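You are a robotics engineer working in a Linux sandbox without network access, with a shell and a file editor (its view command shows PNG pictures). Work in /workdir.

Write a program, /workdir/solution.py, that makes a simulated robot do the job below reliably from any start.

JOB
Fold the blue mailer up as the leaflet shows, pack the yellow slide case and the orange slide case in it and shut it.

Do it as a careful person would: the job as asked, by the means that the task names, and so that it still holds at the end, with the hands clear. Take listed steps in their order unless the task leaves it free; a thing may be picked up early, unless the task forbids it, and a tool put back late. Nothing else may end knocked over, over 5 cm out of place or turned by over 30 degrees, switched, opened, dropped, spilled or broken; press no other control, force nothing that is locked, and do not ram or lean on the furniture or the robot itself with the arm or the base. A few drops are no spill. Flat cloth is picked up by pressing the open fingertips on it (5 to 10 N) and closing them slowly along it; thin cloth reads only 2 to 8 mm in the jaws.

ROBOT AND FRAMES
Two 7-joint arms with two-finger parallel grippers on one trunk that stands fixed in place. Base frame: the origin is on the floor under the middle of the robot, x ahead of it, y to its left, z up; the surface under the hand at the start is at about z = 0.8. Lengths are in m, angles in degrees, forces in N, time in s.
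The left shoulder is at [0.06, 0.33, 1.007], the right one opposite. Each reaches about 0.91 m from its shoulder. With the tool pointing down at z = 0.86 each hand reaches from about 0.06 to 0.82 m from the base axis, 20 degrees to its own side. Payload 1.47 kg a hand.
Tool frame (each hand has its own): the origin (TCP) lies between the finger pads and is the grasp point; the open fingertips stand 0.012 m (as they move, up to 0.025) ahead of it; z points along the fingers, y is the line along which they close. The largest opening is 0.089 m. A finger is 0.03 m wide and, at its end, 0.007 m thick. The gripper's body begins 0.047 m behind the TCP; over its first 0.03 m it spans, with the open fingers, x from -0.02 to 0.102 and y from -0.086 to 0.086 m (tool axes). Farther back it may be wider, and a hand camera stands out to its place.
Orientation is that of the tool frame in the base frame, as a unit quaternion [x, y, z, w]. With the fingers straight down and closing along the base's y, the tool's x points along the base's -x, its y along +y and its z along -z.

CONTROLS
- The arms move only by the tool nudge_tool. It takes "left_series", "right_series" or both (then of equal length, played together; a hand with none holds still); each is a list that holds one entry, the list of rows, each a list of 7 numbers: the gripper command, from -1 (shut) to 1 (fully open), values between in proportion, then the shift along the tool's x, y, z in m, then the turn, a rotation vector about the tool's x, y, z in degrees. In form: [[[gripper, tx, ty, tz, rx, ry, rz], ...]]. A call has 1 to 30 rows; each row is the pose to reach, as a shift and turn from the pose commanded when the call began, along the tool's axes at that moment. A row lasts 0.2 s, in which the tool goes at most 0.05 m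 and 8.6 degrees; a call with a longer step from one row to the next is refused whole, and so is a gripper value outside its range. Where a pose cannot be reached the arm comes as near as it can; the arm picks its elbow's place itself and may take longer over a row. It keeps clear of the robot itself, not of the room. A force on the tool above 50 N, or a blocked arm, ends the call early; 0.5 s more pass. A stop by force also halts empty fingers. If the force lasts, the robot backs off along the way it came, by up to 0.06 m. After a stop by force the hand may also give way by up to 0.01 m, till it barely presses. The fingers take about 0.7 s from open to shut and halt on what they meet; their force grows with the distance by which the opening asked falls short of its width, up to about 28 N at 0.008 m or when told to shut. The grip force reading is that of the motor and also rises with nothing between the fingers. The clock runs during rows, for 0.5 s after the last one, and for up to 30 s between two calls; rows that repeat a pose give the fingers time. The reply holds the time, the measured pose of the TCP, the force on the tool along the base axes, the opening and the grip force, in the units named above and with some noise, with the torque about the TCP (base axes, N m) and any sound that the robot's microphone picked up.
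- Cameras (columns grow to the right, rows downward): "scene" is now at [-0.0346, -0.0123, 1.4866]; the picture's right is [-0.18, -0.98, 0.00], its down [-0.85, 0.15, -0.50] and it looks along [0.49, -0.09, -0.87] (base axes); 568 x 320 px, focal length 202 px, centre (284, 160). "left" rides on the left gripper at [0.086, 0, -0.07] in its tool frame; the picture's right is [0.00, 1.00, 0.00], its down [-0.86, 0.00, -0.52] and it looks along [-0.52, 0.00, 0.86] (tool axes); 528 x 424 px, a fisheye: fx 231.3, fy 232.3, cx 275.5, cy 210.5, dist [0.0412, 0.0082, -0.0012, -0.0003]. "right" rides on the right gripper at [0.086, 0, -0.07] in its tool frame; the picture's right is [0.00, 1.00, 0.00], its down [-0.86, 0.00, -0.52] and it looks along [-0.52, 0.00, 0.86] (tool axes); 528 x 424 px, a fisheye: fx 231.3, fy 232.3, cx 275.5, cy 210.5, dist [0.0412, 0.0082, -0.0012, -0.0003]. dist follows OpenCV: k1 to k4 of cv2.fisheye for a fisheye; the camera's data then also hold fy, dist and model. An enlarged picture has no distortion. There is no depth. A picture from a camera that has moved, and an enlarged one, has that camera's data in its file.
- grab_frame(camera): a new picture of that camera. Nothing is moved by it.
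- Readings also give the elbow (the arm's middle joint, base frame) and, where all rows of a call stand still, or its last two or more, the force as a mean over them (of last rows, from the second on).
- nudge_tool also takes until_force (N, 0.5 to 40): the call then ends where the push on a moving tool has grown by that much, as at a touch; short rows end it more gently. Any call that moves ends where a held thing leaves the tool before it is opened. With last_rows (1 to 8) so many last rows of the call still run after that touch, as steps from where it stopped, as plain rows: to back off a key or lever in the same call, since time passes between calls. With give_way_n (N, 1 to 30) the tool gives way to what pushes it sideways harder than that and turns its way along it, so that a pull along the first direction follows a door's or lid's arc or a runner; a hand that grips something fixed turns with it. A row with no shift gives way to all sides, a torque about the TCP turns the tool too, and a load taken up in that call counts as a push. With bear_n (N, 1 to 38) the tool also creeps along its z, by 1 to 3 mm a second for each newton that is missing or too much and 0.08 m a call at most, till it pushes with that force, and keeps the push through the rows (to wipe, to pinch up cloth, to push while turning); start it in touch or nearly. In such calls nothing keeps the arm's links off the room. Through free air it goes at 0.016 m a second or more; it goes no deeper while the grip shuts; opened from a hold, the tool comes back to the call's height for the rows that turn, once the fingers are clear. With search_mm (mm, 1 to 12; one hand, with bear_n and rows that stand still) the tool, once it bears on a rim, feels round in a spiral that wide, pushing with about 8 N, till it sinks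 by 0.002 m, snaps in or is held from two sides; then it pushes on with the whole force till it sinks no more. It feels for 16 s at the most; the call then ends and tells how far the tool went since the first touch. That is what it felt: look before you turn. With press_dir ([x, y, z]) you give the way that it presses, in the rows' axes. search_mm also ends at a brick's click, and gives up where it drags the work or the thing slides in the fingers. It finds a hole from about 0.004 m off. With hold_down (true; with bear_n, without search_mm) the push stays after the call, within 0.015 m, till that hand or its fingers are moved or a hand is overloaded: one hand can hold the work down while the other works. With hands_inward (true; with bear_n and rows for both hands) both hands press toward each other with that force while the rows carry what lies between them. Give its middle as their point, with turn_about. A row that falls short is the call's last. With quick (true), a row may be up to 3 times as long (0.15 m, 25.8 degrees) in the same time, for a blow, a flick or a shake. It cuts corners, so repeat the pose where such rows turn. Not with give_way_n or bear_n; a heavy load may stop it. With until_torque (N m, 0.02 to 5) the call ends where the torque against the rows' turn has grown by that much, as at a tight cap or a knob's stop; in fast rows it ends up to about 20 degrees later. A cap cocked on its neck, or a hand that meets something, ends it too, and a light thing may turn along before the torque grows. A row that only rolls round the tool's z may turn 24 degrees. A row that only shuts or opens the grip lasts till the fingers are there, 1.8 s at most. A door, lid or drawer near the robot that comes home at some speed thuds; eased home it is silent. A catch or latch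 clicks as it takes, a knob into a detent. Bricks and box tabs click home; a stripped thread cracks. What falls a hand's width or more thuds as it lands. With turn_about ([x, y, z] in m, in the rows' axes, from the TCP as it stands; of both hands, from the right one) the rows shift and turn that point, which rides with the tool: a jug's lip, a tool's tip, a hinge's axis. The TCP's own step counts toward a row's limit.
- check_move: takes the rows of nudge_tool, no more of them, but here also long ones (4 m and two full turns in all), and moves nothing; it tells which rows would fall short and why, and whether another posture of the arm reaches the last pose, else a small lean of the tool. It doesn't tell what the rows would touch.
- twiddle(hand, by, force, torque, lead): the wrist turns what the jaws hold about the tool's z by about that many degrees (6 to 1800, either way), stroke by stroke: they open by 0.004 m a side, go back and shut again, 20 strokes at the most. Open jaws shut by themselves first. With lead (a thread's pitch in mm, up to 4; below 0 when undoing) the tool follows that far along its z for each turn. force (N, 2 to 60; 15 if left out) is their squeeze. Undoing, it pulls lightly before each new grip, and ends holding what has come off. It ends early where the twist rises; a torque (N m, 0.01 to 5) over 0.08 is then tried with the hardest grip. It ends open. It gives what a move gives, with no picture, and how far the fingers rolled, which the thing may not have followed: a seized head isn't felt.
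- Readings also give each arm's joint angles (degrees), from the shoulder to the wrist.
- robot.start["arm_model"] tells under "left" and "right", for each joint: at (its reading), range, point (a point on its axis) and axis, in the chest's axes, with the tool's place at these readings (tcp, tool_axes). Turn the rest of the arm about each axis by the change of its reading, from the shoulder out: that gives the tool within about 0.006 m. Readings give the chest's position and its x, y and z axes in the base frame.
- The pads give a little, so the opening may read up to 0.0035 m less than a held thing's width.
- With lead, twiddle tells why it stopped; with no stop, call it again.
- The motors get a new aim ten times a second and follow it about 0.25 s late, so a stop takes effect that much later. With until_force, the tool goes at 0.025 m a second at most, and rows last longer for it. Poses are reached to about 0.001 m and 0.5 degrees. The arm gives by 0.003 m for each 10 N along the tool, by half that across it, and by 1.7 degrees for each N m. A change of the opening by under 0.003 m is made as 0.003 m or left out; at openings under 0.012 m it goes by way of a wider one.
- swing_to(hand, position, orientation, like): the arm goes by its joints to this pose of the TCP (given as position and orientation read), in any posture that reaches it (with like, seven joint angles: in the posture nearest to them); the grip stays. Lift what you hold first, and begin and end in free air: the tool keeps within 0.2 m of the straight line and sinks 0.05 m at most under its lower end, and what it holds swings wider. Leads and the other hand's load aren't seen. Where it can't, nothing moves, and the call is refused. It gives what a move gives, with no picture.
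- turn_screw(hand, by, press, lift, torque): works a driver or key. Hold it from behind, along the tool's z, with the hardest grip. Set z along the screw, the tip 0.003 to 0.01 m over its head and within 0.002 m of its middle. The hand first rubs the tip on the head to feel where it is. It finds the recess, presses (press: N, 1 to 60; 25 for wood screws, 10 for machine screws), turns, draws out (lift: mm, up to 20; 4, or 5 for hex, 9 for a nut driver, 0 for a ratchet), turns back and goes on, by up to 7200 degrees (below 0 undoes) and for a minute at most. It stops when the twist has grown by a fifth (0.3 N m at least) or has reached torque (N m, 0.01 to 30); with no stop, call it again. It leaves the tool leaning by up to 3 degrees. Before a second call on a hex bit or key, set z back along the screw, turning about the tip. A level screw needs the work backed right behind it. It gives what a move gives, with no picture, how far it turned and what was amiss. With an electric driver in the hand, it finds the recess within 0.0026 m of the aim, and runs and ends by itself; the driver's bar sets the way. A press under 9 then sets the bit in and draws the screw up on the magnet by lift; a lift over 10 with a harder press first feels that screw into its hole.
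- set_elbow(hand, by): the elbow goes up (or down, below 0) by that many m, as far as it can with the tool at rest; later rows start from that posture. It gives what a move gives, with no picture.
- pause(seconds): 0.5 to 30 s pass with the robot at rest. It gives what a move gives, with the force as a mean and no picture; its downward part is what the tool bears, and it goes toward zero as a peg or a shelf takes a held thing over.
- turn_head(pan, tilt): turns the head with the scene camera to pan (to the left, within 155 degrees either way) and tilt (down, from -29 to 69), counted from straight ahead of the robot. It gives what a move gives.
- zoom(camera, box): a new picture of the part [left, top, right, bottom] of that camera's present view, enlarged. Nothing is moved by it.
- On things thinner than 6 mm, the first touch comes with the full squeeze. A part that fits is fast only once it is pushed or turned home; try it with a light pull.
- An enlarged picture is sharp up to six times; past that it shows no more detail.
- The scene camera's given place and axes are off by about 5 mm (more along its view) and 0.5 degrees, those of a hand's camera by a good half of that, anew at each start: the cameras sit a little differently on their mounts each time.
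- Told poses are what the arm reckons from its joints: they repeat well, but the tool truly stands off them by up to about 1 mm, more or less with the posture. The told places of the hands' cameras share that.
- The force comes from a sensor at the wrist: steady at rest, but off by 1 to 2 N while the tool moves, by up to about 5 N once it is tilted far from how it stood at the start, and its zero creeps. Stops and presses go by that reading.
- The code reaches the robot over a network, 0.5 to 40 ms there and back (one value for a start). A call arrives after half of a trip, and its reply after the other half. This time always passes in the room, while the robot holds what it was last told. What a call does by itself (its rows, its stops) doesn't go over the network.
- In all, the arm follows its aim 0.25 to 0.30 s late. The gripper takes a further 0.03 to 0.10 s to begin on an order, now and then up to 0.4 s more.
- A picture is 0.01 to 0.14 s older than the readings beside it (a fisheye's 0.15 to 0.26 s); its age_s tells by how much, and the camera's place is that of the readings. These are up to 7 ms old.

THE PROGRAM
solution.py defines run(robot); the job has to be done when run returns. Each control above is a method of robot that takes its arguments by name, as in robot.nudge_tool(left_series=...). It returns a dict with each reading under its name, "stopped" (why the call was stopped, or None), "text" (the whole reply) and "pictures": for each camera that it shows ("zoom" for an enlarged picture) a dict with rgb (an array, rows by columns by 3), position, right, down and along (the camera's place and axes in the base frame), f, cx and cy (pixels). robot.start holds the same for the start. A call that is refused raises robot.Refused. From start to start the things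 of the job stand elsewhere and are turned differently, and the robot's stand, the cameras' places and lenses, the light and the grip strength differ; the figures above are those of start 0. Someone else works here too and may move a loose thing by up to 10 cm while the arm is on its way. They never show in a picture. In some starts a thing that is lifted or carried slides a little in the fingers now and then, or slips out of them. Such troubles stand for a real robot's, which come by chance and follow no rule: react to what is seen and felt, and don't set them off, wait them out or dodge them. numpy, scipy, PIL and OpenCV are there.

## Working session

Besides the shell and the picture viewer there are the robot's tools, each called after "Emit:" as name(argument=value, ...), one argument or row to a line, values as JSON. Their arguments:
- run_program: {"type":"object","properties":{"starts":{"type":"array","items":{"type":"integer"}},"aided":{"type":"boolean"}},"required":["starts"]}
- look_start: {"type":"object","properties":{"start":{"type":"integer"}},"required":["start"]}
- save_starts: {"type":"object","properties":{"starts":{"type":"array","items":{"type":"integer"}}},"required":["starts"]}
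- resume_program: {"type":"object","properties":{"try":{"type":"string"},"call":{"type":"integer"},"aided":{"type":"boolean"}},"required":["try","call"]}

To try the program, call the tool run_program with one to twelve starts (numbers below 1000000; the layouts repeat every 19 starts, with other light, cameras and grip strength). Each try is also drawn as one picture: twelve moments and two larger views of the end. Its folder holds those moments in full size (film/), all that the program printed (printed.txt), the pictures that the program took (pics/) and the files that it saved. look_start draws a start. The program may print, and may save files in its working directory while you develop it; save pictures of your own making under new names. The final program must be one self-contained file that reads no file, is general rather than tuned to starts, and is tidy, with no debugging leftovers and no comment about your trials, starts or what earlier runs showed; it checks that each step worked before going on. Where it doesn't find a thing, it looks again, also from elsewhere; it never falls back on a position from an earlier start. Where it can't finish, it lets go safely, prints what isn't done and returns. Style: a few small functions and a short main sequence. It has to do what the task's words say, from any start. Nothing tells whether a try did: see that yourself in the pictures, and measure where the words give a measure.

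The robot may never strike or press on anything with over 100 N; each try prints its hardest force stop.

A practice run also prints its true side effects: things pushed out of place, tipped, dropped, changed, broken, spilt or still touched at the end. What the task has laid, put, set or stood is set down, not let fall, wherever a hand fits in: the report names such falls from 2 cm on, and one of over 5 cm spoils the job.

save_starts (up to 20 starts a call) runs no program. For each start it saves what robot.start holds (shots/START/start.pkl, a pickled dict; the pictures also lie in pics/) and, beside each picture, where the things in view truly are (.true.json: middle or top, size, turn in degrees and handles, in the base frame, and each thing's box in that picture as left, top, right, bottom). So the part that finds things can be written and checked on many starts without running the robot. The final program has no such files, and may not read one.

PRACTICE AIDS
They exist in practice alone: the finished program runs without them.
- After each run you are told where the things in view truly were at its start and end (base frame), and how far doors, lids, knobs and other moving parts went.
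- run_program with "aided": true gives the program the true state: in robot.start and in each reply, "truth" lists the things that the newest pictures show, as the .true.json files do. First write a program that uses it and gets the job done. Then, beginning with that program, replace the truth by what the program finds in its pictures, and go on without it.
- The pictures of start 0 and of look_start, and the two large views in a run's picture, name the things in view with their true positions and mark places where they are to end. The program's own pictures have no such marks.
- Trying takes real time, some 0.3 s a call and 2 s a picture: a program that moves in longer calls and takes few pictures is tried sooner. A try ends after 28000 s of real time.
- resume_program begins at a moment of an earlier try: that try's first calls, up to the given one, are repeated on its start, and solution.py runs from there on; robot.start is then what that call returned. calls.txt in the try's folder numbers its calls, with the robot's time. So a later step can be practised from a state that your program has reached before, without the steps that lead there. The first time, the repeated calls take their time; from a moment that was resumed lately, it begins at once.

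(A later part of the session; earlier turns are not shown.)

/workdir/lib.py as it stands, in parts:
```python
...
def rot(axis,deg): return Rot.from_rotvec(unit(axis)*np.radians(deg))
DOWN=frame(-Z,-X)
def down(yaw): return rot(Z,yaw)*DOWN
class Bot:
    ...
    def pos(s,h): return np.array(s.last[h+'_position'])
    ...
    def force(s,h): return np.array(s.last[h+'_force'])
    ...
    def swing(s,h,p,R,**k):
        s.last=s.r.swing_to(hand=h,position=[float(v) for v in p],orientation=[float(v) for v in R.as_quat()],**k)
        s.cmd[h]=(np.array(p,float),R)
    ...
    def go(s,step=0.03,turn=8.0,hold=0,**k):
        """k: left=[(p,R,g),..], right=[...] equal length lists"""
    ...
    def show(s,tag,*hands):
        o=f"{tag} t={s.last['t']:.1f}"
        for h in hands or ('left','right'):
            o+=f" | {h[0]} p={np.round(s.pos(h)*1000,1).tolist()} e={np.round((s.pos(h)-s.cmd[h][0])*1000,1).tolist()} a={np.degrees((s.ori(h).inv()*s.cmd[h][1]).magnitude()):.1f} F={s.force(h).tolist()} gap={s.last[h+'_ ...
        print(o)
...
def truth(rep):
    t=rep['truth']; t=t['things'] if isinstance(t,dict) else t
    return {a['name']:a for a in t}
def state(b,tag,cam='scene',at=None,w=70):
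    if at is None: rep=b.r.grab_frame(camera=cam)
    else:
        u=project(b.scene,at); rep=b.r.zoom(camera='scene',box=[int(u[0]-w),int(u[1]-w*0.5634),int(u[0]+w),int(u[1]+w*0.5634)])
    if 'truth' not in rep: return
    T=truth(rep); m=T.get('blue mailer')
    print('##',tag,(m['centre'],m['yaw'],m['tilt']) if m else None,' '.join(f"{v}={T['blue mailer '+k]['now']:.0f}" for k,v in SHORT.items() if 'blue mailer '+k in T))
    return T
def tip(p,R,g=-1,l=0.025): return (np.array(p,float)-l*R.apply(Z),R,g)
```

```bash
cd /workdir
cat > exp.py <<'E'
def run(robot):
    b=Bot(robot)
    T=truth(robot.start); C=np.array([*T['blue mailer']['centre'][:2],0.815])
    def M(x,y,z): return C+np.array([x,y,z])/1000
    RL=rot(X,-30)*DOWN
    b.go(left=[tip(M(-20,30,150),RL)],right=[(None,None,-1)])
    RR=down(90)
    b.swing('right',*tip(M(-140,-60,150),RR)[:2])
    b.go(left=[tip(M(-20,30,12),RL)],right=[tip(M(-135,-30,12),RR)])
    b.go(left=[tip(M(-20,30,5),RL),tip(M(-22.5,31,-5),RL)],step=0.003,hold=2); b.show('hold L','left')
    for push in (5,8):
        T=state(b,'before','right'); C[:2]=T['blue mailer']['centre'][:2]
        b.go(right=[tip(M(-133,-30,8),RR)])
        b.go(right=[tip(M(-133,-30,-1),RR),tip(M(-127.5+push,-30,-1),RR)],step=0.002); b.show('in')
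        p=b.cmd['right'][0]
        for a in (4,8,12,20,30):
            r=np.radians(a)
            b.go(right=[(p+np.array([45*(1-np.cos(r)),0,45*np.sin(r)])/1000,RR,-1)],step=0.004); b.show(f'a {a}','right')
            T=state(b,f'a {a}','right')
        if T['blue mailer left side']['now']>10: break
    for x in (-100,-90,-84):
        b.go(right=[tip(M(x,-30,20),RR)],hold=2,step=0.004); b.show(f'x {x}','right')
        state(b,f'x {x}','right')
    b.go(right=[tip(M(-135,-30,20),RR)],hold=2,step=0.01)
    state(b,'released','right')
    robot.pause(seconds=10)
    state(b,'10s','right')
E
cat lib.py exp.py > solution.py
```

```text
(no output)
```

Emit:
run_program(
  starts=[0],
  aided=true,
)

```text
start 0: the program ran to its end; ended at 40 s after 40 calls; force stops 0; side effects: slide mailer is still touched; picture: runs/008_start0/film.png
truly, at the start (base frame, m): blue mailer middle [0.33, 0.018, 0.816], turned 0.0 degrees; yellow slide case middle [0.262, -0.24, 0.824], turned 0.0 degrees; blue mailer inside top [0.33, 0.02, 0.818], turned 0.0 degrees; orange slide case middle [0.396, -0.299, 0.823], turned 24.0 degrees; mailer leaflet middle [0.58, 0.045, 0.933], turned -90.0 degrees; blue mailer right side middle [0.429, 0.018, 0.816], turned to -0.0 degrees (shut 90.0, open 0.0); blue mailer right back ear middle [0.429, 0.117, 0.816], turned to 0.0 degrees (shut 90.0, open 0.0); blue mailer back wall middle [0.33, 0.118, 0.816], turned to -0.0 degrees (shut 90.0, open 0.0); packing board middle [0.33, 0.045, 0.807], turned -90.0 degrees; blue mailer right front ear middle [0.429, -0.083, 0.816], turned to -0.0 degrees (shut 90.0, open 0.0); blue mailer right lid wing middle [0.419, 0.215, 0.816], turned to 0.0 degrees (shut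 90.0, open 0.0); blue mailer front wall middle [0.33, -0.081, 0.816], turned to -0.0 degrees (shut 90.0, open 0.0); blue mailer lid middle [0.33, 0.212, 0.816], turned to 0.0 degrees (shut 90.0, open 0.0); blue mailer left side middle [0.231, 0.018, 0.816], turned to -0.0 degrees (shut 90.0, open 0.0); blue mailer left back ear middle [0.231, 0.117, 0.816], turned to 0.0 degrees (shut 90.0, open 0.0); blue mailer inner wall middle [0.33, -0.132, 0.816], turned to 0.0 degrees (shut 90.0, open 0.0)
truly, at the end (base frame, m): blue mailer middle [0.335, 0.018, 0.816], turned 2.0 degrees; yellow slide case middle [0.262, -0.24, 0.824], turned 0.0 degrees; blue mailer inside top [0.335, 0.02, 0.818], turned 2.0 degrees; orange slide case middle [0.396, -0.299, 0.823], turned 24.0 degrees; packing board middle [0.33, 0.045, 0.807], turned -90.0 degrees; blue mailer left side middle [0.236, 0.015, 0.816], turned to 0.0 degrees (shut 90.0, open 0.0); blue mailer back wall middle [0.332, 0.117, 0.816], turned to 0.0 degrees (shut 90.0, open 0.0); blue mailer left front ear middle [0.239, -0.087, 0.817], turned to 0.0 degrees (shut 90.0, open 0.0); blue mailer left back ear middle [0.233, 0.114, 0.817], turned to 0.0 degrees (shut 90.0, open 0.0); blue mailer right side middle [0.434, 0.021, 0.817], turned to 0.0 degrees (shut 90.0, open 0.0); blue mailer right back ear middle [0.431, 0.119, 0.817], turned to 0.0 degrees (shut 90.0, open 0.0); blue mailer front wall middle [0.338, -0.081, 0.816], turned to 0.0 degrees (shut 90.0, open 0.0); blue mailer lid middle [0.329, 0.211, 0.816], turned to -0.0 degrees (shut 90.0, open 0.0); blue mailer wall top middle [0.339, -0.107, 0.817], turned to -0.0 degrees (shut 90.0, open 0.0); blue mailer left lid wing middle [0.24, 0.211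, 0.816], turned to 0.0 degrees (shut 90.0, open 0.0); blue mailer right front ear middle [0.437, -0.081, 0.817], turned to 0.0 degrees (shut 90.0, open 0.0)
truly, parts that move: blue mailer right side turns from 90 (shut) to 0 (open) degrees: -0 at the start, -0 to -0 on the way, 0 at the end; blue mailer right back ear turns from 90 (shut) to 0 (open) degrees: 0 at the start, 0 to 0 on the way, 0 at the end; blue mailer back wall turns from 90 (shut) to 0 (open) degrees: -0 at the start, -0 to -0 on the way, 0 at the end; blue mailer right front ear turns from 90 (shut) to 0 (open) degrees: -0 at the start, -0 to -0 on the way, 0 at the end; blue mailer right lid wing turns from 90 (shut) to 0 (open) degrees: 0 at the start, 0 to 0 on the way, 0 at the end; blue mailer front wall turns from 90 (shut) to 0 (open) degrees: -0 at the start, -0 to -0 on the way, 0 at the end; blue mailer lid turns from 90 (shut) to 0 (open) degrees: 0 at the start, 0 to 0 on the way, -0 at the end; blue mailer left side turns from 90 (shut) to 0 (open) degrees: -0 at the start, -0 to 9.1 on the way, 0 at the end
LBe=0 LFe=0 FW=0 WT=-0 IW=-0 BW=0 LID=-0 LW=0
a 20 t=14.3 | r p=[210.1, -12.1, 853.9] e=[-0.1, -0.1, -0.5] a=0.2 F=[0.0, -0.1, -0.4] gap=0.0
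## a 20 ([0.332, 0.018, 0.816], 0.0, 0) RS=0 LS=0 RBe=0 LBe=0 LFe=0 FW=0 WT=-0 IW=-0 BW=0 LID=-0 LW=0
a 30 t=15.2 | r p=[212.8, -12.0, 861.2] e=[-0.7, 0.0, -0.3] a=0.2 F=[0.2, -0.2, -0.3] gap=0.0
## a 30 ([0.332, 0.018, 0.816], 0.0, 0) RS=0 LS=0 RBe=0 LBe=0 LFe=0 FW=0 WT=-0 IW=-0 BW=0 LID=-0 LW=0
## before ([0.332, 0.018, 0.816], 0.0, 0) RS=0 LS=0 RBe=0 LBe=0 LFe=0 FW=0 WT=-0 IW=-0 BW=0 LID=-0 LW=0
in t=18.9 | l p=[311.9, 59.6, 839.6] e=[4.4, -1.9, 7.9] a=1.0 F=[0.0, 2.5, 18.8] gap=0.0 | r p=[207.0, -12.4, 839.4] e=[-5.5, -0.4, 0.4] a=0.6 F=[-11.3, -2.3, 4.8] gap=0.0
a 4 t=19.7 | r p=[207.9, -13.0, 840.8] e=[-4.7, -1.0, -1.3] a=0.7 F=[-9.3, -1.0, 0.1] gap=0.0
## a 4 ([0.334, 0.018, 0.816], 1.0, 0) RS=0 LS=2 RBe=0 LBe=0 LFe=0 FW=0 WT=-0 IW=-0 BW=0 LID=-0 LW=0
a 8 t=20.4 | r p=[209.0, -13.2, 843.5] e=[-3.9, -1.2, -1.8] a=0.7 F=[-8.8, -1.1, -1.1] gap=0.0
## a 8 ([0.335, 0.018, 0.816], 1.0, 0) RS=0 LS=5 RBe=0 LBe=0 LFe=0 FW=0 WT=-0 IW=-0 BW=0 LID=-0 LW=0
a 12 t=21.2 | r p=[209.3, -13.4, 846.9] e=[-4.2, -1.4, -1.5] a=0.6 F=[-7.7, -0.6, -2.0] gap=0.0
## a 12 ([0.335, 0.018, 0.816], 1.0, 0) RS=0 LS=9 RBe=0 LBe=0 LFe=0 FW=0 WT=-0 IW=-0 BW=0 LID=-0 LW=0
a 20 t=22.1 | r p=[215.6, -11.8, 854.5] e=[0.4, 0.2, 0.1] a=0.1 F=[0.1, -0.2, -0.3] gap=0.0
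## a 20 ([0.335, 0.018, 0.816], 2.0, 0) RS=0 LS=0 RBe=0 LBe=0 LFe=0 FW=0 WT=-0 IW=-0 BW=0 LID=-0 LW=0
a 30 t=23.1 | r p=[218.1, -12.4, 861.2] e=[-0.4, -0.4, -0.3] a=0.3 F=[-0.1, -0.2, -0.3] gap=0.0
## a 30 ([0.335, 0.018, 0.816], 2.0, 0) RS=0 LS=0 RBe=0 LBe=0 LFe=0 FW=0 WT=-0 IW=-0 BW=0 LID=-0 LW=0
x -100 t=24.8 | r p=[231.4, -12.3, 860.1] e=[-0.6, -0.3, 0.1] a=0.2 F=[-0.1, -0.2, -0.4] gap=0.0
## x -100 ([0.335, 0.018, 0.816], 2.0, 0) RS=0 LS=0 RBe=0 LBe=0 LFe=0 FW=0 WT=-0 IW=-0 BW=0 LID=-0 LW=0
x -90 t=26.4 | r p=[242.0, -11.5, 859.5] e=[-0.0, 0.5, -0.5] a=0.2 F=[0.3, -0.2, -0.5] gap=0.0
## x -90 ([0.335, 0.018, 0.816], 2.0, 0) RS=0 LS=0 RBe=0 LBe=0 LFe=0 FW=0 WT=-0 IW=-0 BW=0 LID=-0 LW=0
x -84 t=27.7 | r p=[247.6, -11.6, 859.8] e=[-0.4, 0.4, -0.2] a=0.2 F=[0.0, -0.2, -0.3] gap=0.0
## x -84 ([0.335, 0.018, 0.816], 2.0, 0) RS=0 LS=0 RBe=0 LBe=0 LFe=0 FW=0 WT=-0 IW=-0 BW=0 LID=-0 LW=0
## released ([0.335, 0.018, 0.816], 2.0, 0) RS=0 LS=0 RBe=0 LBe=0 RFe=0 LFe=0 FW=0 WT=-0 BW=0 LID=-0 LW=0
## 10s ([0.335, 0.018, 0.816], 2.0, 0) RS=0 LS=0 RBe=0 LBe=0 RFe=0 LFe=0 FW=0 WT=-0 BW=0 LID=-0 LW=0
```

```bash
cd /workdir
cat > exp.py <<'E'
def run(robot):
    b=Bot(robot)
    T=truth(robot.start); C=np.array([*T['blue mailer']['centre'][:2],0.815])
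    def M(x,y,z): return C+np.array([x,y,z])/1000
    RL=rot(X,-35)*DOWN
    b.go(left=[tip(M(10,30,150),RL)],right=[(None,None,-1)])
    b.go(left=[tip(M(10,30,12),RL)])
    b.go(left=[tip(M(10,30,5),RL),tip(M(9,31,2),RL)],step=0.003); b.show('hold L','left')
    b.go(left=[tip(M(-31,31,2),RL)],step=0.005); b.show('dragged','left')
    b.go(left=[tip(M(-32,31,-2),RL)],step=0.005); b.show('hold','left')
    T=state(b,'dragged','right'); C[:2]=T['blue mailer']['centre'][:2]
    def pose(th,s=0.010,back=0):
        t=np.radians(th); d=-X*np.cos(t)+Z*np.sin(t); n=-X*np.sin(t)-Z*np.cos(t)
        E=M(-76.5,-30,1.5)+0.045*d+(0.0015+back)*n
        tilt=np.interp(th,[0,60,120],[30,30,5])
        R=rot(Y,-tilt)*DOWN; z=R.apply(Z)
        P=E+s*(z if z@n>0 else -d)
        return (P-0.025*z+0.015*R.apply(X),R,-1)
    p,R,_=pose(0)
    b.go(right=[(p+Z*0.15-X*0.0,R,-1),(p+Z*0.03-X*0.02,R,-1),(p-X*0.02,R,-1)]); b.show('near','right')
    b.go(right=[(p,R,-1)],step=0.005); b.show('under','right')
    cur=0
    def mom(th):
        t=np.radians(th); n=-X*np.sin(t)-Z*np.cos(t)
        return round(float(b.force('right')@n),1)
    for top,steps in ((30,(10,20,30)),(60,(45,60)),(90,(75,90)),(120,(105,120)),(145,(135,145))):
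        for a in steps:
            b.go(right=[pose(t) for t in np.linspace(cur,a,int(abs(a-cur)/5)+2)[1:]],hold=1); cur=a
            T=truth(robot.grab_frame(camera='right'))
            print('cmd',a,'true',T.get('blue mailer left side',{}).get('now'),'Fn',mom(a),b.force('right'))
        a=max(0,top-60)
        b.go(right=[pose(t) for t in np.linspace(cur,a,int(abs(a-cur)/5)+2)[1:]],hold=1); cur=a
        state(b,f'released from {top}','right')
    robot.pause(seconds=10); state(b,'10s','right')
    robot.pause(seconds=30); state(b,'40s','right')
E
cat lib.py exp.py > solution.py
```

```text
(no output)
```

Emit:
run_program(
  starts=[0],
  aided=true,
)

```text
start 0: the program ran to its end; ended at 94 s after 44 calls; force stops 0; side effects: slide mailer is still touched; slide mailer left side is still touched; picture: runs/009_start0/film.png
truly, at the start (base frame, m): blue mailer middle [0.33, 0.018, 0.816], turned 0.0 degrees; yellow slide case middle [0.262, -0.24, 0.824], turned 0.0 degrees; blue mailer inside top [0.33, 0.02, 0.818], turned 0.0 degrees; orange slide case middle [0.396, -0.299, 0.823], turned 24.0 degrees; mailer leaflet middle [0.58, 0.045, 0.933], turned -90.0 degrees; blue mailer right side middle [0.429, 0.018, 0.816], turned to -0.0 degrees (shut 90.0, open 0.0); blue mailer right back ear middle [0.429, 0.117, 0.816], turned to 0.0 degrees (shut 90.0, open 0.0); blue mailer back wall middle [0.33, 0.118, 0.816], turned to -0.0 degrees (shut 90.0, open 0.0); packing board middle [0.33, 0.045, 0.807], turned -90.0 degrees; blue mailer right front ear middle [0.429, -0.083, 0.816], turned to -0.0 degrees (shut 90.0, open 0.0); blue mailer right lid wing middle [0.419, 0.215, 0.816], turned to 0.0 degrees (shut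 90.0, open 0.0); blue mailer front wall middle [0.33, -0.081, 0.816], turned to -0.0 degrees (shut 90.0, open 0.0); blue mailer lid middle [0.33, 0.212, 0.816], turned to 0.0 degrees (shut 90.0, open 0.0); blue mailer left side middle [0.231, 0.018, 0.816], turned to -0.0 degrees (shut 90.0, open 0.0); blue mailer left back ear middle [0.231, 0.117, 0.816], turned to 0.0 degrees (shut 90.0, open 0.0); blue mailer inner wall middle [0.33, -0.132, 0.816], turned to 0.0 degrees (shut 90.0, open 0.0)
truly, at the end (base frame, m): blue mailer middle [0.299, 0.018, 0.816], turned 0.0 degrees; yellow slide case middle [0.262, -0.24, 0.824], turned 0.0 degrees; blue mailer inside top [0.299, 0.02, 0.818], turned 0.0 degrees; orange slide case middle [0.396, -0.3, 0.823], turned 24.0 degrees; packing board middle [0.33, 0.045, 0.807], turned -90.0 degrees; blue mailer left side middle [0.22, 0.018, 0.839], turned to 82.8 degrees (shut 90.0, open 0.0); blue mailer back wall middle [0.299, 0.117, 0.816], turned to 0.0 degrees (shut 90.0, open 0.0); blue mailer left front ear middle [0.219, -0.084, 0.839], turned to -1.3 degrees (shut 90.0, open 0.0); blue mailer left back ear middle [0.22, 0.117, 0.839], turned to -1.3 degrees (shut 90.0, open 0.0); blue mailer right side middle [0.399, 0.018, 0.817], turned to 0.0 degrees (shut 90.0, open 0.0); blue mailer right back ear middle [0.398, 0.117, 0.817], turned to 0.0 degrees (shut 90.0, open 0.0); blue mailer front wall middle [0.299, -0.081, 0.816], turned to -0.0 degrees (shut 90.0, open 0.0); blue mailer lid middle [0.3, 0.211, 0.816], turned to -0.0 degrees (shut 90.0, open 0.0); blue mailer wall top middle [0.299, -0.107, 0.816], turned to -0.0 degrees (shut 90.0, open 0.0); blue mailer inner wall middle [0.299, -0.133, 0.816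], turned to 0.0 degrees (shut 90.0, open 0.0); blue mailer right lid wing middle [0.389, 0.214, 0.816], turned to 0.0 degrees (shut 90.0, open 0.0)
truly, parts that move: blue mailer right side turns from 90 (shut) to 0 (open) degrees: -0 at the start, -0 to -0 on the way, 0 at the end; blue mailer right back ear turns from 90 (shut) to 0 (open) degrees: 0 at the start, 0 to 0 on the way, 0 at the end; blue mailer back wall turns from 90 (shut) to 0 (open) degrees: -0 at the start, -0 to -0 on the way, 0 at the end; blue mailer right front ear turns from 90 (shut) to 0 (open) degrees: -0 at the start, -0 to -0 on the way, 0 at the end; blue mailer right lid wing turns from 90 (shut) to 0 (open) degrees: 0 at the start, 0 to 0 on the way, 0 at the end; blue mailer front wall turns from 90 (shut) to 0 (open) degrees: -0 at the start, -0 to -0 on the way, -0 at the end; blue mailer lid turns from 90 (shut) to 0 (open) degrees: 0 at the start, 0 to 0 on the way, -0 at the end; blue mailer left side turns from 90 (shut) to 0 (open) degrees: -0 at the start, -0 to 138 on the way, 82.8 at the end
hold L t=4.6 | l p=[339.7, 62.1, 839.7] e=[0.7, -1.2, 2.2] a=0.5 F=[-0.3, -1.8, 6.3] gap=0.0
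dragged t=6.8 | l p=[301.5, 63.3, 839.9] e=[2.5, -0.0, 2.4] a=0.6 F=[2.2, 0.7, 5.8] gap=0.0
hold t=7.5 | l p=[301.3, 63.4, 839.0] e=[3.3, 0.1, 5.5] a=0.8 F=[1.1, 1.8, 13.8] gap=0.0
## dragged ([0.299, 0.019, 0.816], -1.0, 0) RS=0 LS=0 RBe=0 LBe=0 RFe=0 FW=0 WT=0 BW=0 LID=-0 RW=0 LW=0
near t=11.8 | r p=[136.2, -11.3, 820.1] e=[-0.8, -0.3, -0.4] a=0.3 F=[0.8, 1.5, 0.3] gap=0.0
under t=13.2 | r p=[156.2, -11.2, 820.3] e=[-0.8, -0.2, -0.2] a=0.3 F=[-1.5, 0.8, 1.4] gap=0.0
cmd 10 true 7.4 Fn 1.7 [-2.1  1.5 -1.4]
cmd 20 true 15.7 Fn 4.5 [-3.5  0.4 -3.5]
cmd 30 true 25.0 Fn 4.2 [-3.  -0.5 -3.1]
## released from 30 ([0.299, 0.018, 0.816], 0.0, 0) RS=0 LS=9 RBe=0 LBe=0 RFe=0 LFe=0 FW=0 WT=-0 BW=0 LID=-0 RW=0
cmd 45 true 40.6 Fn 4.1 [-5.  -0.6 -0.8]
cmd 60 true 56.5 Fn 3.4 [-3.8  0.5 -0.3]
## released from 60 ([0.299, 0.018, 0.816], 0.0, 0) RS=0 LS=26 RBe=0 LBe=0 RFe=0 LFe=0 FW=0 WT=-0 BW=0 LID=-0 RW=0
cmd 75 true 71.6 Fn 3.9 [-4.1 -0.7  0.4]
cmd 90 true 85.8 Fn 3.8 [-3.8 -0.4  1. ]
## released from 90 ([0.299, 0.018, 0.816], 0.0, 0) RS=0 LS=42 RBe=0 LBe=0 RFe=0 LFe=0 FW=0 WT=-0 BW=0 LID=-0 RW=0
cmd 105 true 101.5 Fn 3.1 [-3.5  1.2 -0.9]
cmd 120 true 116.5 Fn 3.3 [-3.  -0.7  1.5]
## released from 120 ([0.299, 0.018, 0.816], 0.0, 0) RS=0 LS=59 RBe=0 LBe=0 RFe=0 LFe=0 FW=-0 WT=-0 BW=0 LID=-0 RW=0
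cmd 135 true 131.2 Fn 3.3 [-3.9  0.4  0.8]
cmd 145 true 138.0 Fn 8.1 [-6.  -1.6  5.7]
## released from 145 ([0.299, 0.018, 0.816], 0.0, 0) RS=0 LS=82 RBe=0 LBe=-1 LFe=-1 FW=-0 WT=-0 IW=-0 BW=0 LID=-0 RW=0
## 10s ([0.299, 0.018, 0.816], 0.0, 0) RS=0 LS=83 RBe=0 LBe=-1 LFe=-1 FW=-0 WT=-0 IW=-0 BW=0 LID=-0 RW=0
## 40s ([0.299, 0.018, 0.816], 0.0, 0) RS=0 LS=83 RBe=0 LBe=-1 LFe=-1 FW=-0 WT=-0 IW=0 BW=0 LID=-0 RW=0
```

```bash
cd /workdir
cat > exp.py <<'E'
def run(robot):
    b=Bot(robot)
    T=truth(robot.start); C=np.array([*T['blue mailer']['centre'][:2],0.815])
    def M(x,y,z): return C+np.array([x,y,z])/1000
    RL=rot(X,-40)*DOWN
    b.go(left=[tip(M(0,40,150),RL)],right=[(None,None,0)])
    R=rot(Y,5)*down(90)
    side=R.apply(Y)*np.sign(R.apply(Y)@X)
    def pad(P): return (P-0.0237*R.apply(Z)-0.0225*side,R,0)
    b.swing('right',*pad(M(128,-30,150))[:2])
    b.go(left=[tip(M(0,40,12),RL)],right=[pad(M(128,-30,12))])
    b.go(left=[tip(M(0,40,5),RL),tip(M(-2,41,-5),RL)],step=0.003); b.show('hold L')
    b.go(right=[pad(M(128,-30,-0.5))],step=0.003); b.show('down','right')
    push=0.006
    def pose(th,push=0.0,s=0.0):
        t=np.radians(th); d=X*np.cos(t)+Z*np.sin(t); n=X*np.sin(t)-Z*np.cos(t)
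        return pad(M(76.5,-30,1.5)+(0.045-push-s)*d+0.0015*n)
    def rep(a):
        t=np.radians(a); d=X*np.cos(t)+Z*np.sin(t); n=X*np.sin(t)-Z*np.cos(t)
        T=truth(robot.grab_frame(camera='right')); F=b.force('right')
        print('cmd',a,'true',T.get('blue mailer right side',{}).get('now'),'Fn %.1f Fd %.1f'%(F@n,F@d),T['blue mailer']['centre'],T['blue mailer']['yaw'],np.round((b.pos('right')-b.cmd['right'][0])*1000,1),b.last['right_finger_gap'])
        return T.get('blue mailer right side',{}).get('now',99)
    b.go(right=[pad(M(121.5-6,-30,-0.5))],step=0.002); rep(0)
    for a in (6,12,18,24,30,40):
        b.go(right=[pose(a,push)],step=0.003); n=rep(a)
    if n<20: return
    b.go(right=[pose(t,0,0.008) for t in range(50,131,10)]); rep(130)
    for a in (140,150,160,170,180):
        b.go(right=[pose(a,0,0.008)],step=0.003); rep(a)
        if np.linalg.norm(b.force('right'))>25: break
    b.go(right=[pose(t,0,0.008) for t in range(a,49,-10)]); rep(50)
    state(b,'rel','right')
E
cat lib.py exp.py > solution.py
```

```text
(no output)
```

Emit:
run_program(
  starts=[0],
  aided=true,
)

```text
start 0: the program ran to its end; ended at 21 s after 19 calls; force stops 0; side effects: slide mailer is still touched; picture: runs/010_start0/film.png
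truly, at the start (base frame, m): blue mailer middle [0.33, 0.018, 0.816], turned 0.0 degrees; yellow slide case middle [0.262, -0.24, 0.824], turned 0.0 degrees; blue mailer inside top [0.33, 0.02, 0.818], turned 0.0 degrees; orange slide case middle [0.396, -0.299, 0.823], turned 24.0 degrees; mailer leaflet middle [0.58, 0.045, 0.933], turned -90.0 degrees; blue mailer right side middle [0.429, 0.018, 0.816], turned to -0.0 degrees (shut 90.0, open 0.0); blue mailer right back ear middle [0.429, 0.117, 0.816], turned to 0.0 degrees (shut 90.0, open 0.0); blue mailer back wall middle [0.33, 0.118, 0.816], turned to -0.0 degrees (shut 90.0, open 0.0); packing board middle [0.33, 0.045, 0.807], turned -90.0 degrees; blue mailer right front ear middle [0.429, -0.083, 0.816], turned to -0.0 degrees (shut 90.0, open 0.0); blue mailer right lid wing middle [0.419, 0.215, 0.816], turned to 0.0 degrees (shut 90.0, open 0.0); blue mailer front wall middle [0.33, -0.081, 0.816], turned to -0.0 degrees (shut 90.0, open 0.0); blue mailer lid middle [0.33, 0.212, 0.816], turned to 0.0 degrees (shut 90.0, open 0.0); blue mailer left side middle [0.231, 0.018, 0.816], turned to -0.0 degrees (shut 90.0, open 0.0); blue mailer left back ear middle [0.231, 0.117, 0.816], turned to 0.0 degrees (shut 90.0, open 0.0); blue mailer inner wall middle [0.33, -0.132, 0.816], turned to 0.0 degrees (shut 90.0, open 0.0)
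truly, at the end (base frame, m): blue mailer middle [0.33, 0.018, 0.816], turned -1.0 degrees; yellow slide case middle [0.262, -0.24, 0.824], turned 0.0 degrees; blue mailer inside top [0.33, 0.02, 0.818], turned -1.0 degrees; orange slide case middle [0.396, -0.299, 0.823], turned 24.0 degrees; packing board middle [0.33, 0.045, 0.807], turned -90.0 degrees; blue mailer back wall middle [0.331, 0.117, 0.816], turned to 0.0 degrees (shut 90.0, open 0.0); blue mailer right side middle [0.429, 0.017, 0.818], turned to 4.9 degrees (shut 90.0, open 0.0); blue mailer right front ear middle [0.427, -0.085, 0.818], turned to 0.0 degrees (shut 90.0, open 0.0); blue mailer right back ear middle [0.429, 0.115, 0.818], turned to 0.0 degrees (shut 90.0, open 0.0); blue mailer left back ear middle [0.232, 0.118, 0.816], turned to 0.0 degrees (shut 90.0, open 0.0); blue mailer left side middle [0.23, 0.019, 0.816], turned to 0.0 degrees (shut 90.0, open 0.0); blue mailer front wall middle [0.328, -0.081, 0.816], turned to -0.0 degrees (shut 90.0, open 0.0); blue mailer wall top middle [0.328, -0.107, 0.816], turned to -0.0 degrees (shut 90.0, open 0.0); blue mailer lid middle [0.332, 0.211, 0.816], turned to -0.0 degrees (shut 90.0, open 0.0); blue mailer inner wall middle [0.328, -0.133, 0.816], turned to -0.0 degrees (shut 90.0, open 0.0); mailer leaflet middle [0.58, 0.045, 0.933], turned -90.0 degrees
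truly, parts that move: blue mailer right side turns from 90 (shut) to 0 (open) degrees: -0 at the start, -0 to 20.2 on the way, 4.9 at the end; blue mailer right back ear turns from 90 (shut) to 0 (open) degrees: 0 at the start, 0 to 0 on the way, 0 at the end; blue mailer back wall turns from 90 (shut) to 0 (open) degrees: -0 at the start, -0 to -0 on the way, 0 at the end; blue mailer right front ear turns from 90 (shut) to 0 (open) degrees: -0 at the start, -0 to -0 on the way, 0 at the end; blue mailer right lid wing turns from 90 (shut) to 0 (open) degrees: 0 at the start, 0 to 0 on the way, 0 at the end; blue mailer front wall turns from 90 (shut) to 0 (open) degrees: -0 at the start, -0 to -0 on the way, -0 at the end; blue mailer lid turns from 90 (shut) to 0 (open) degrees: 0 at the start, 0 to 0 on the way, -0 at the end; blue mailer left side turns from 90 (shut) to 0 (open) degrees: -0 at the start, -0 to -0 on the way, 0 at the end
hold L t=11.3 | l p=[330.2, 74.1, 838.9] e=[2.2, -1.0, 9.7] a=0.7 F=[-6.1, 1.9, 29.4] gap=0.0 | r p=[436.9, -12.1, 852.7] e=[-0.8, -0.1, 0.1] a=0.1 F=[-0.1, -0.4, -0.2] gap=44.8
down t=12.8 | r p=[437.2, -12.1, 841.4] e=[-0.5, -0.1, 1.3] a=0.2 F=[0.1, -0.8, 1.2] gap=44.8
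cmd 0 true 1.3 Fn 0.4 Fd 9.7 [0.33, 0.018, 0.816] 0.0 [ 4.7 -0.1  1.9] 0.0465
cmd 6 true 5.7 Fn 2.4 Fd 9.1 [0.33, 0.018, 0.816] 0.0 [ 4.3 -0.5  0.8] 0.0465
cmd 12 true 10.5 Fn 2.9 Fd 8.0 [0.33, 0.018, 0.816] 0.0 [ 4.1 -0.7  0.6] 0.0465
cmd 18 true 15.4 Fn 5.0 Fd 7.9 [0.33, 0.018, 0.816] 0.0 [ 3.5 -1.2  0.2] 0.0465
cmd 24 true 20.2 Fn 5.7 Fd 7.3 [0.329, 0.018, 0.816] -1.0 [ 3.3 -1.4  0.1] 0.0465
cmd 30 true 4.9 Fn -0.0 Fd -0.2 [0.329, 0.018, 0.816] -1.0 [-0.4 -0.5 -0.3] 0.0448
cmd 40 true 4.9 Fn 0.2 Fd -0.2 [0.33, 0.018, 0.816] -1.0 [ 0.  -0.3  0.3] 0.0448
```

```bash
cd /workdir
python3 - <<'E'
s=open('exp.py').read()
s=s.replace("""    b.go(right=[pad(M(121.5-6,-30,-0.5))],step=0.002); rep(0)
    for a in (6,12,18,24,30,40):
        b.go(right=[pose(a,push)],step=0.003); n=rep(a)
""","""    push=0.007
    b.go(right=[pad(M(121.5-7,-30,-1))],step=0.003)
    b.go(right=[pose(a,push) for a in (4,10,16,22,28,34,40)]); n=rep(40)
""")
s=s.replace("    b.go(right=[pose(t,0,0.008) for t in range(50,131,10)]); rep(130)","    b.go(right=[pose(t,0,0.008) for t in (40,25,20)][:0]+[pose(40,-0.004),pose(20,-0.004),pose(15,0,0.0)]+[pose(t,0,0.008) for t in range(25,131,15)],step=0.01); rep(130)")
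open('exp.py','w').write(s)
E
cat lib.py exp.py > solution.py
```

```text
(no output)
```

Emit:
run_program(
  starts=[0],
  aided=true,
)

```text
start 0: the program ran to its end; ended at 29 s after 23 calls; force stops 0; side effects: slide mailer is still touched; picture: runs/011_start0/film.png
truly, at the start (base frame, m): blue mailer middle [0.33, 0.018, 0.816], turned 0.0 degrees; yellow slide case middle [0.262, -0.24, 0.824], turned 0.0 degrees; blue mailer inside top [0.33, 0.02, 0.818], turned 0.0 degrees; orange slide case middle [0.396, -0.299, 0.823], turned 24.0 degrees; mailer leaflet middle [0.58, 0.045, 0.933], turned -90.0 degrees; blue mailer right side middle [0.429, 0.018, 0.816], turned to -0.0 degrees (shut 90.0, open 0.0); blue mailer right back ear middle [0.429, 0.117, 0.816], turned to 0.0 degrees (shut 90.0, open 0.0); blue mailer back wall middle [0.33, 0.118, 0.816], turned to -0.0 degrees (shut 90.0, open 0.0); packing board middle [0.33, 0.045, 0.807], turned -90.0 degrees; blue mailer right front ear middle [0.429, -0.083, 0.816], turned to -0.0 degrees (shut 90.0, open 0.0); blue mailer right lid wing middle [0.419, 0.215, 0.816], turned to 0.0 degrees (shut 90.0, open 0.0); blue mailer front wall middle [0.33, -0.081, 0.816], turned to -0.0 degrees (shut 90.0, open 0.0); blue mailer lid middle [0.33, 0.212, 0.816], turned to 0.0 degrees (shut 90.0, open 0.0); blue mailer left side middle [0.231, 0.018, 0.816], turned to -0.0 degrees (shut 90.0, open 0.0); blue mailer left back ear middle [0.231, 0.117, 0.816], turned to 0.0 degrees (shut 90.0, open 0.0); blue mailer inner wall middle [0.33, -0.132, 0.816], turned to 0.0 degrees (shut 90.0, open 0.0)
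truly, at the end (base frame, m): blue mailer middle [0.33, 0.018, 0.816], turned -1.0 degrees; yellow slide case middle [0.262, -0.24, 0.824], turned 0.0 degrees; blue mailer inside top [0.33, 0.02, 0.818], turned -1.0 degrees; orange slide case middle [0.396, -0.299, 0.823], turned 24.0 degrees; packing board middle [0.33, 0.045, 0.807], turned -90.0 degrees; blue mailer back wall middle [0.331, 0.117, 0.816], turned to 0.0 degrees (shut 90.0, open 0.0); blue mailer right side middle [0.429, 0.017, 0.821], turned to 11.3 degrees (shut 90.0, open 0.0); blue mailer right front ear middle [0.428, -0.085, 0.821], turned to 0.0 degrees (shut 90.0, open 0.0); blue mailer right back ear middle [0.43, 0.116, 0.821], turned to 0.0 degrees (shut 90.0, open 0.0); blue mailer left back ear middle [0.232, 0.118, 0.816], turned to 0.0 degrees (shut 90.0, open 0.0); blue mailer left side middle [0.231, 0.019, 0.816], turned to 0.0 degrees (shut 90.0, open 0.0); blue mailer front wall middle [0.329, -0.081, 0.816], turned to 0.0 degrees (shut 90.0, open 0.0); blue mailer wall top middle [0.329, -0.107, 0.816], turned to -0.0 degrees (shut 90.0, open 0.0); blue mailer lid middle [0.332, 0.211, 0.816], turned to -0.0 degrees (shut 90.0, open 0.0); blue mailer inner wall middle [0.329, -0.133, 0.816], turned to -0.0 degrees (shut 90.0, open 0.0); blue mailer left lid wing middle [0.243, 0.215, 0.816], turned to 0.0 degrees (shut 90.0, open 0.0)
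truly, parts that move: blue mailer right side turns from 90 (shut) to 0 (open) degrees: -0 at the start, -0 to 35.3 on the way, 11.3 at the end; blue mailer right back ear turns from 90 (shut) to 0 (open) degrees: 0 at the start, 0 to 0 on the way, 0 at the end; blue mailer back wall turns from 90 (shut) to 0 (open) degrees: -0 at the start, -0 to -0 on the way, 0 at the end; blue mailer right front ear turns from 90 (shut) to 0 (open) degrees: -0 at the start, -0 to -0 on the way, 0 at the end; blue mailer right lid wing turns from 90 (shut) to 0 (open) degrees: 0 at the start, 0 to 0 on the way, 0 at the end; blue mailer front wall turns from 90 (shut) to 0 (open) degrees: -0 at the start, -0 to -0 on the way, 0 at the end; blue mailer lid turns from 90 (shut) to 0 (open) degrees: 0 at the start, 0 to 0 on the way, -0 at the end; blue mailer left side turns from 90 (shut) to 0 (open) degrees: -0 at the start, -0 to -0 on the way, 0 at the end
hold L t=11.3 | l p=[330.2, 74.1, 838.9] e=[2.2, -1.0, 9.7] a=0.7 F=[-6.1, 1.9, 29.4] gap=0.0 | r p=[436.9, -12.1, 852.7] e=[-0.8, -0.1, 0.1] a=0.1 F=[-0.1, -0.4, -0.2] gap=44.8
down t=12.8 | r p=[437.2, -12.1, 841.4] e=[-0.5, -0.1, 1.3] a=0.2 F=[0.1, -0.8, 1.2] gap=44.8
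cmd 40 true 35.3 Fn 5.5 Fd 6.7 [0.33, 0.018, 0.816] 0.0 [ 4.4 -1.   1.6] 0.0465
cmd 130 true 11.3 Fn 0.1 Fd -0.1 [0.33, 0.018, 0.816] 0.0 [-0.7 -0.  -0.4] 0.0448
cmd 140 true 11.3 Fn -0.2 Fd -0.3 [0.33, 0.018, 0.816] 0.0 [-0.4 -0.4  0.1] 0.0448
cmd 150 true 11.3 Fn -0.3 Fd -0.3 [0.33, 0.018, 0.816] 0.0 [-0.6 -0.2  0.2] 0.0448
cmd 160 true 11.3 Fn -0.6 Fd -0.0 [0.33, 0.018, 0.816] 0.0 [-0.2  0.2 -0.3] 0.0448
cmd 170 true 11.3 Fn -0.5 Fd 0.0 [0.33, 0.018, 0.816] -1.0 [-0.3  0.2 -0.2] 0.0448
cmd 180 true 11.3 Fn 1.2 Fd -0.2 [0.33, 0.018, 0.816] -1.0 [-0.3  0.2  0.6] 0.0448
cmd 50 true 11.3 Fn 0.1 Fd -0.4 [0.33, 0.018, 0.816] -1.0 [-0.4  0.1 -0.2] 0.0448
## rel ([0.33, 0.018, 0.816], -1.0, 0) RS=11 LS=0 RBe=0 LBe=0 RFe=0 FW=0 WT=-0 IW=-0 BW=0 LID=-0 LW=0
```

```bash
cd /workdir
python3 - <<'E'
s=open('exp.py').read()
i=s.index("    b.go(right=[pose(t,0,0.008) for t in (40,25,20)]")
s=s[:i]+"""    def arc(a0,a1): b.go(right=[pose(t,0,0.008) for t in np.linspace(a0,a1,int(abs(a1-a0)/12)+2)],step=0.01)
    b.go(right=[pose(50,0.005),pose(60,0.004)]); rep(60)
    b.go(right=[pose(60,-0.003),pose(40,-0.005),pose(20,-0.005),pose(15,0,0.008)],step=0.01)
    arc(15,125); rep(125); arc(125,35); rep(35)
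    for i in range(3):
        arc(35,125); arc(125,35)
    rep(35)
    arc(35,125); rep(125); robot.pause(seconds=30); rep(125); arc(125,35); rep(35)
    arc(35,130)
    for a in (140,150,160,170,180,190):
        b.go(right=[pose(a,0,0.008)],step=0.003); rep(a)
        if np.linalg.norm(b.force('right'))>25: break
    arc(a,35); rep(35)
    state(b,'rel','right')
"""
open('exp.py','w').write(s)
E
cat lib.py exp.py > solution.py
```

```text
(no output)
```

Emit:
run_program(
  starts=[0],
  aided=true,
)

```text
start 0: the program ran to its end; ended at 87 s after 44 calls; force stops 0; side effects: slide mailer is still touched; picture: runs/012_start0/film.png
truly, at the start (base frame, m): blue mailer middle [0.33, 0.018, 0.816], turned 0.0 degrees; yellow slide case middle [0.262, -0.24, 0.824], turned 0.0 degrees; blue mailer inside top [0.33, 0.02, 0.818], turned 0.0 degrees; orange slide case middle [0.396, -0.299, 0.823], turned 24.0 degrees; mailer leaflet middle [0.58, 0.045, 0.933], turned -90.0 degrees; blue mailer right side middle [0.429, 0.018, 0.816], turned to -0.0 degrees (shut 90.0, open 0.0); blue mailer right back ear middle [0.429, 0.117, 0.816], turned to 0.0 degrees (shut 90.0, open 0.0); blue mailer back wall middle [0.33, 0.118, 0.816], turned to -0.0 degrees (shut 90.0, open 0.0); packing board middle [0.33, 0.045, 0.807], turned -90.0 degrees; blue mailer right front ear middle [0.429, -0.083, 0.816], turned to -0.0 degrees (shut 90.0, open 0.0); blue mailer right lid wing middle [0.419, 0.215, 0.816], turned to 0.0 degrees (shut 90.0, open 0.0); blue mailer front wall middle [0.33, -0.081, 0.816], turned to -0.0 degrees (shut 90.0, open 0.0); blue mailer lid middle [0.33, 0.212, 0.816], turned to 0.0 degrees (shut 90.0, open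 0.0); blue mailer left side middle [0.231, 0.018, 0.816], turned to -0.0 degrees (shut 90.0, open 0.0); blue mailer left back ear middle [0.231, 0.117, 0.816], turned to 0.0 degrees (shut 90.0, open 0.0); blue mailer inner wall middle [0.33, -0.132, 0.816], turned to 0.0 degrees (shut 90.0, open 0.0)
truly, at the end (base frame, m): blue mailer middle [0.33, 0.018, 0.816], turned -1.0 degrees; yellow slide case middle [0.262, -0.24, 0.824], turned 0.0 degrees; blue mailer inside top [0.33, 0.02, 0.818], turned -1.0 degrees; orange slide case middle [0.396, -0.3, 0.823], turned 24.0 degrees; blue mailer right side middle [0.406, 0.017, 0.839], turned to 91.5 degrees (shut 90.0, open 0.0); packing board middle [0.33, 0.045, 0.807], turned -90.0 degrees; blue mailer back wall middle [0.332, 0.117, 0.816], turned to 0.0 degrees (shut 90.0, open 0.0); blue mailer right front ear middle [0.423, -0.079, 0.839], turned to -39.2 degrees (shut 90.0, open 0.0); blue mailer right back ear middle [0.424, 0.11, 0.839], turned to -39.2 degrees (shut 90.0, open 0.0); blue mailer left back ear middle [0.233, 0.118, 0.816], turned to 0.0 degrees (shut 90.0, open 0.0); blue mailer left side middle [0.231, 0.019, 0.816], turned to 0.0 degrees (shut 90.0, open 0.0); blue mailer front wall middle [0.329, -0.081, 0.816], turned to -0.0 degrees (shut 90.0, open 0.0); blue mailer wall top middle [0.328, -0.107, 0.816], turned to -0.0 degrees (shut 90.0, open 0.0); blue mailer lid middle [0.333, 0.211, 0.816], turned to -0.0 degrees (shut 90.0, open 0.0); blue mailer inner wall middle [0.328, -0.133, 0.816], turned to -0.0 degrees (shut 90.0, open 0.0); mailer leaflet middle [0.58, 0.045, 0.933], turned -90.0 degrees
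truly, parts that move: blue mailer right side turns from 90 (shut) to 0 (open) degrees: -0 at the start, -0 to 160.6 on the way, 91.5 at the end; blue mailer right back ear turns from 90 (shut) to 0 (open) degrees: 0 at the start, -77.6 to 0 on the way, -39.2 at the end; blue mailer back wall turns from 90 (shut) to 0 (open) degrees: -0 at the start, -0 to -0 on the way, 0 at the end; blue mailer right front ear turns from 90 (shut) to 0 (open) degrees: -0 at the start, -77.7 to -0 on the way, -39.2 at the end; blue mailer right lid wing turns from 90 (shut) to 0 (open) degrees: 0 at the start, 0 to 0 on the way, 0 at the end; blue mailer front wall turns from 90 (shut) to 0 (open) degrees: -0 at the start, -0 to -0 on the way, -0 at the end; blue mailer lid turns from 90 (shut) to 0 (open) degrees: 0 at the start, 0 to 0 on the way, -0 at the end; blue mailer left side turns from 90 (shut) to 0 (open) degrees: -0 at the start, -0 to -0 on the way, 0 at the end
hold L t=11.3 | l p=[329.9, 74.0, 838.8] e=[1.9, -1.1, 9.6] a=0.5 F=[-6.7, 1.9, 29.5] gap=0.0 | r p=[436.9, -12.3, 852.7] e=[-0.8, -0.3, 0.1] a=0.3 F=[0.1, -0.4, -0.2] gap=44.8
down t=12.8 | r p=[437.4, -12.1, 841.4] e=[-0.3, -0.1, 1.3] a=0.2 F=[-0.7, -0.4, 1.7] gap=44.8
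cmd 40 true 35.2 Fn 5.5 Fd 6.7 [0.33, 0.018, 0.816] 0.0 [ 4.6 -1.2  1.4] 0.0465
cmd 60 true 15.3 Fn 0.3 Fd -0.5 [0.33, 0.018, 0.816] 0.0 [-0.4 -0.2 -0.6] 0.0448
cmd 125 true 118.6 Fn 3.0 Fd 1.0 [0.33, 0.018, 0.816] 0.0 [1.5 0.3 2.4] 0.0451
cmd 35 true 60.1 Fn 0.5 Fd -0.5 [0.33, 0.018, 0.816] -1.0 [-0.2  0.4 -0.1] 0.0448
cmd 35 true 66.9 Fn 0.2 Fd -0.0 [0.33, 0.018, 0.816] -1.0 [-0.  -0.3 -0.3] 0.0448
cmd 125 true 120.3 Fn 2.9 Fd -2.3 [0.33, 0.018, 0.816] -1.0 [ 1.4 -0.4  1.2] 0.0451
cmd 125 true 121.0 Fn 2.9 Fd -2.3 [0.33, 0.018, 0.816] -1.0 [ 1.4 -0.4  1.2] 0.0451
cmd 35 true 71.4 Fn 0.3 Fd -0.6 [0.33, 0.018, 0.816] -1.0 [-0.2 -0.2  0.4] 0.0448
cmd 140 true 134.4 Fn 3.6 Fd 0.0 [0.33, 0.018, 0.816] -1.0 [ 1.3 -0.2  2.2] 0.0451
cmd 150 true 138.3 Fn 7.6 Fd 0.0 [0.33, 0.018, 0.816] -1.0 [2.9 0.1 5. ] 0.0455
cmd 160 true 143.4 Fn 13.0 Fd -0.1 [0.33, 0.018, 0.816] -1.0 [ 4.4 -0.   7.8] 0.0458
cmd 170 true 148.2 Fn 15.4 Fd -4.5 [0.33, 0.018, 0.816] -1.0 [ 6.6  0.3 10. ] 0.0469
cmd 180 true 159.0 Fn 12.8 Fd -7.2 [0.33, 0.018, 0.816] -1.0 [6.  0.2 9.4] 0.0473
cmd 190 true 160.6 Fn 13.4 Fd -14.3 [0.33, 0.018, 0.816] -1.0 [ 9.5 -0.  11.6] 0.0486
cmd 35 true 91.5 Fn 0.1 Fd -0.1 [0.33, 0.018, 0.816] -1.0 [ 0.3 -0.3  0.1] 0.0448
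## rel ([0.33, 0.018, 0.816], -1.0, 0) RS=92 LS=0 RBe=-39 LBe=0 RFe=-39 FW=-0 WT=-0 IW=-0 BW=0 LID=-0
```

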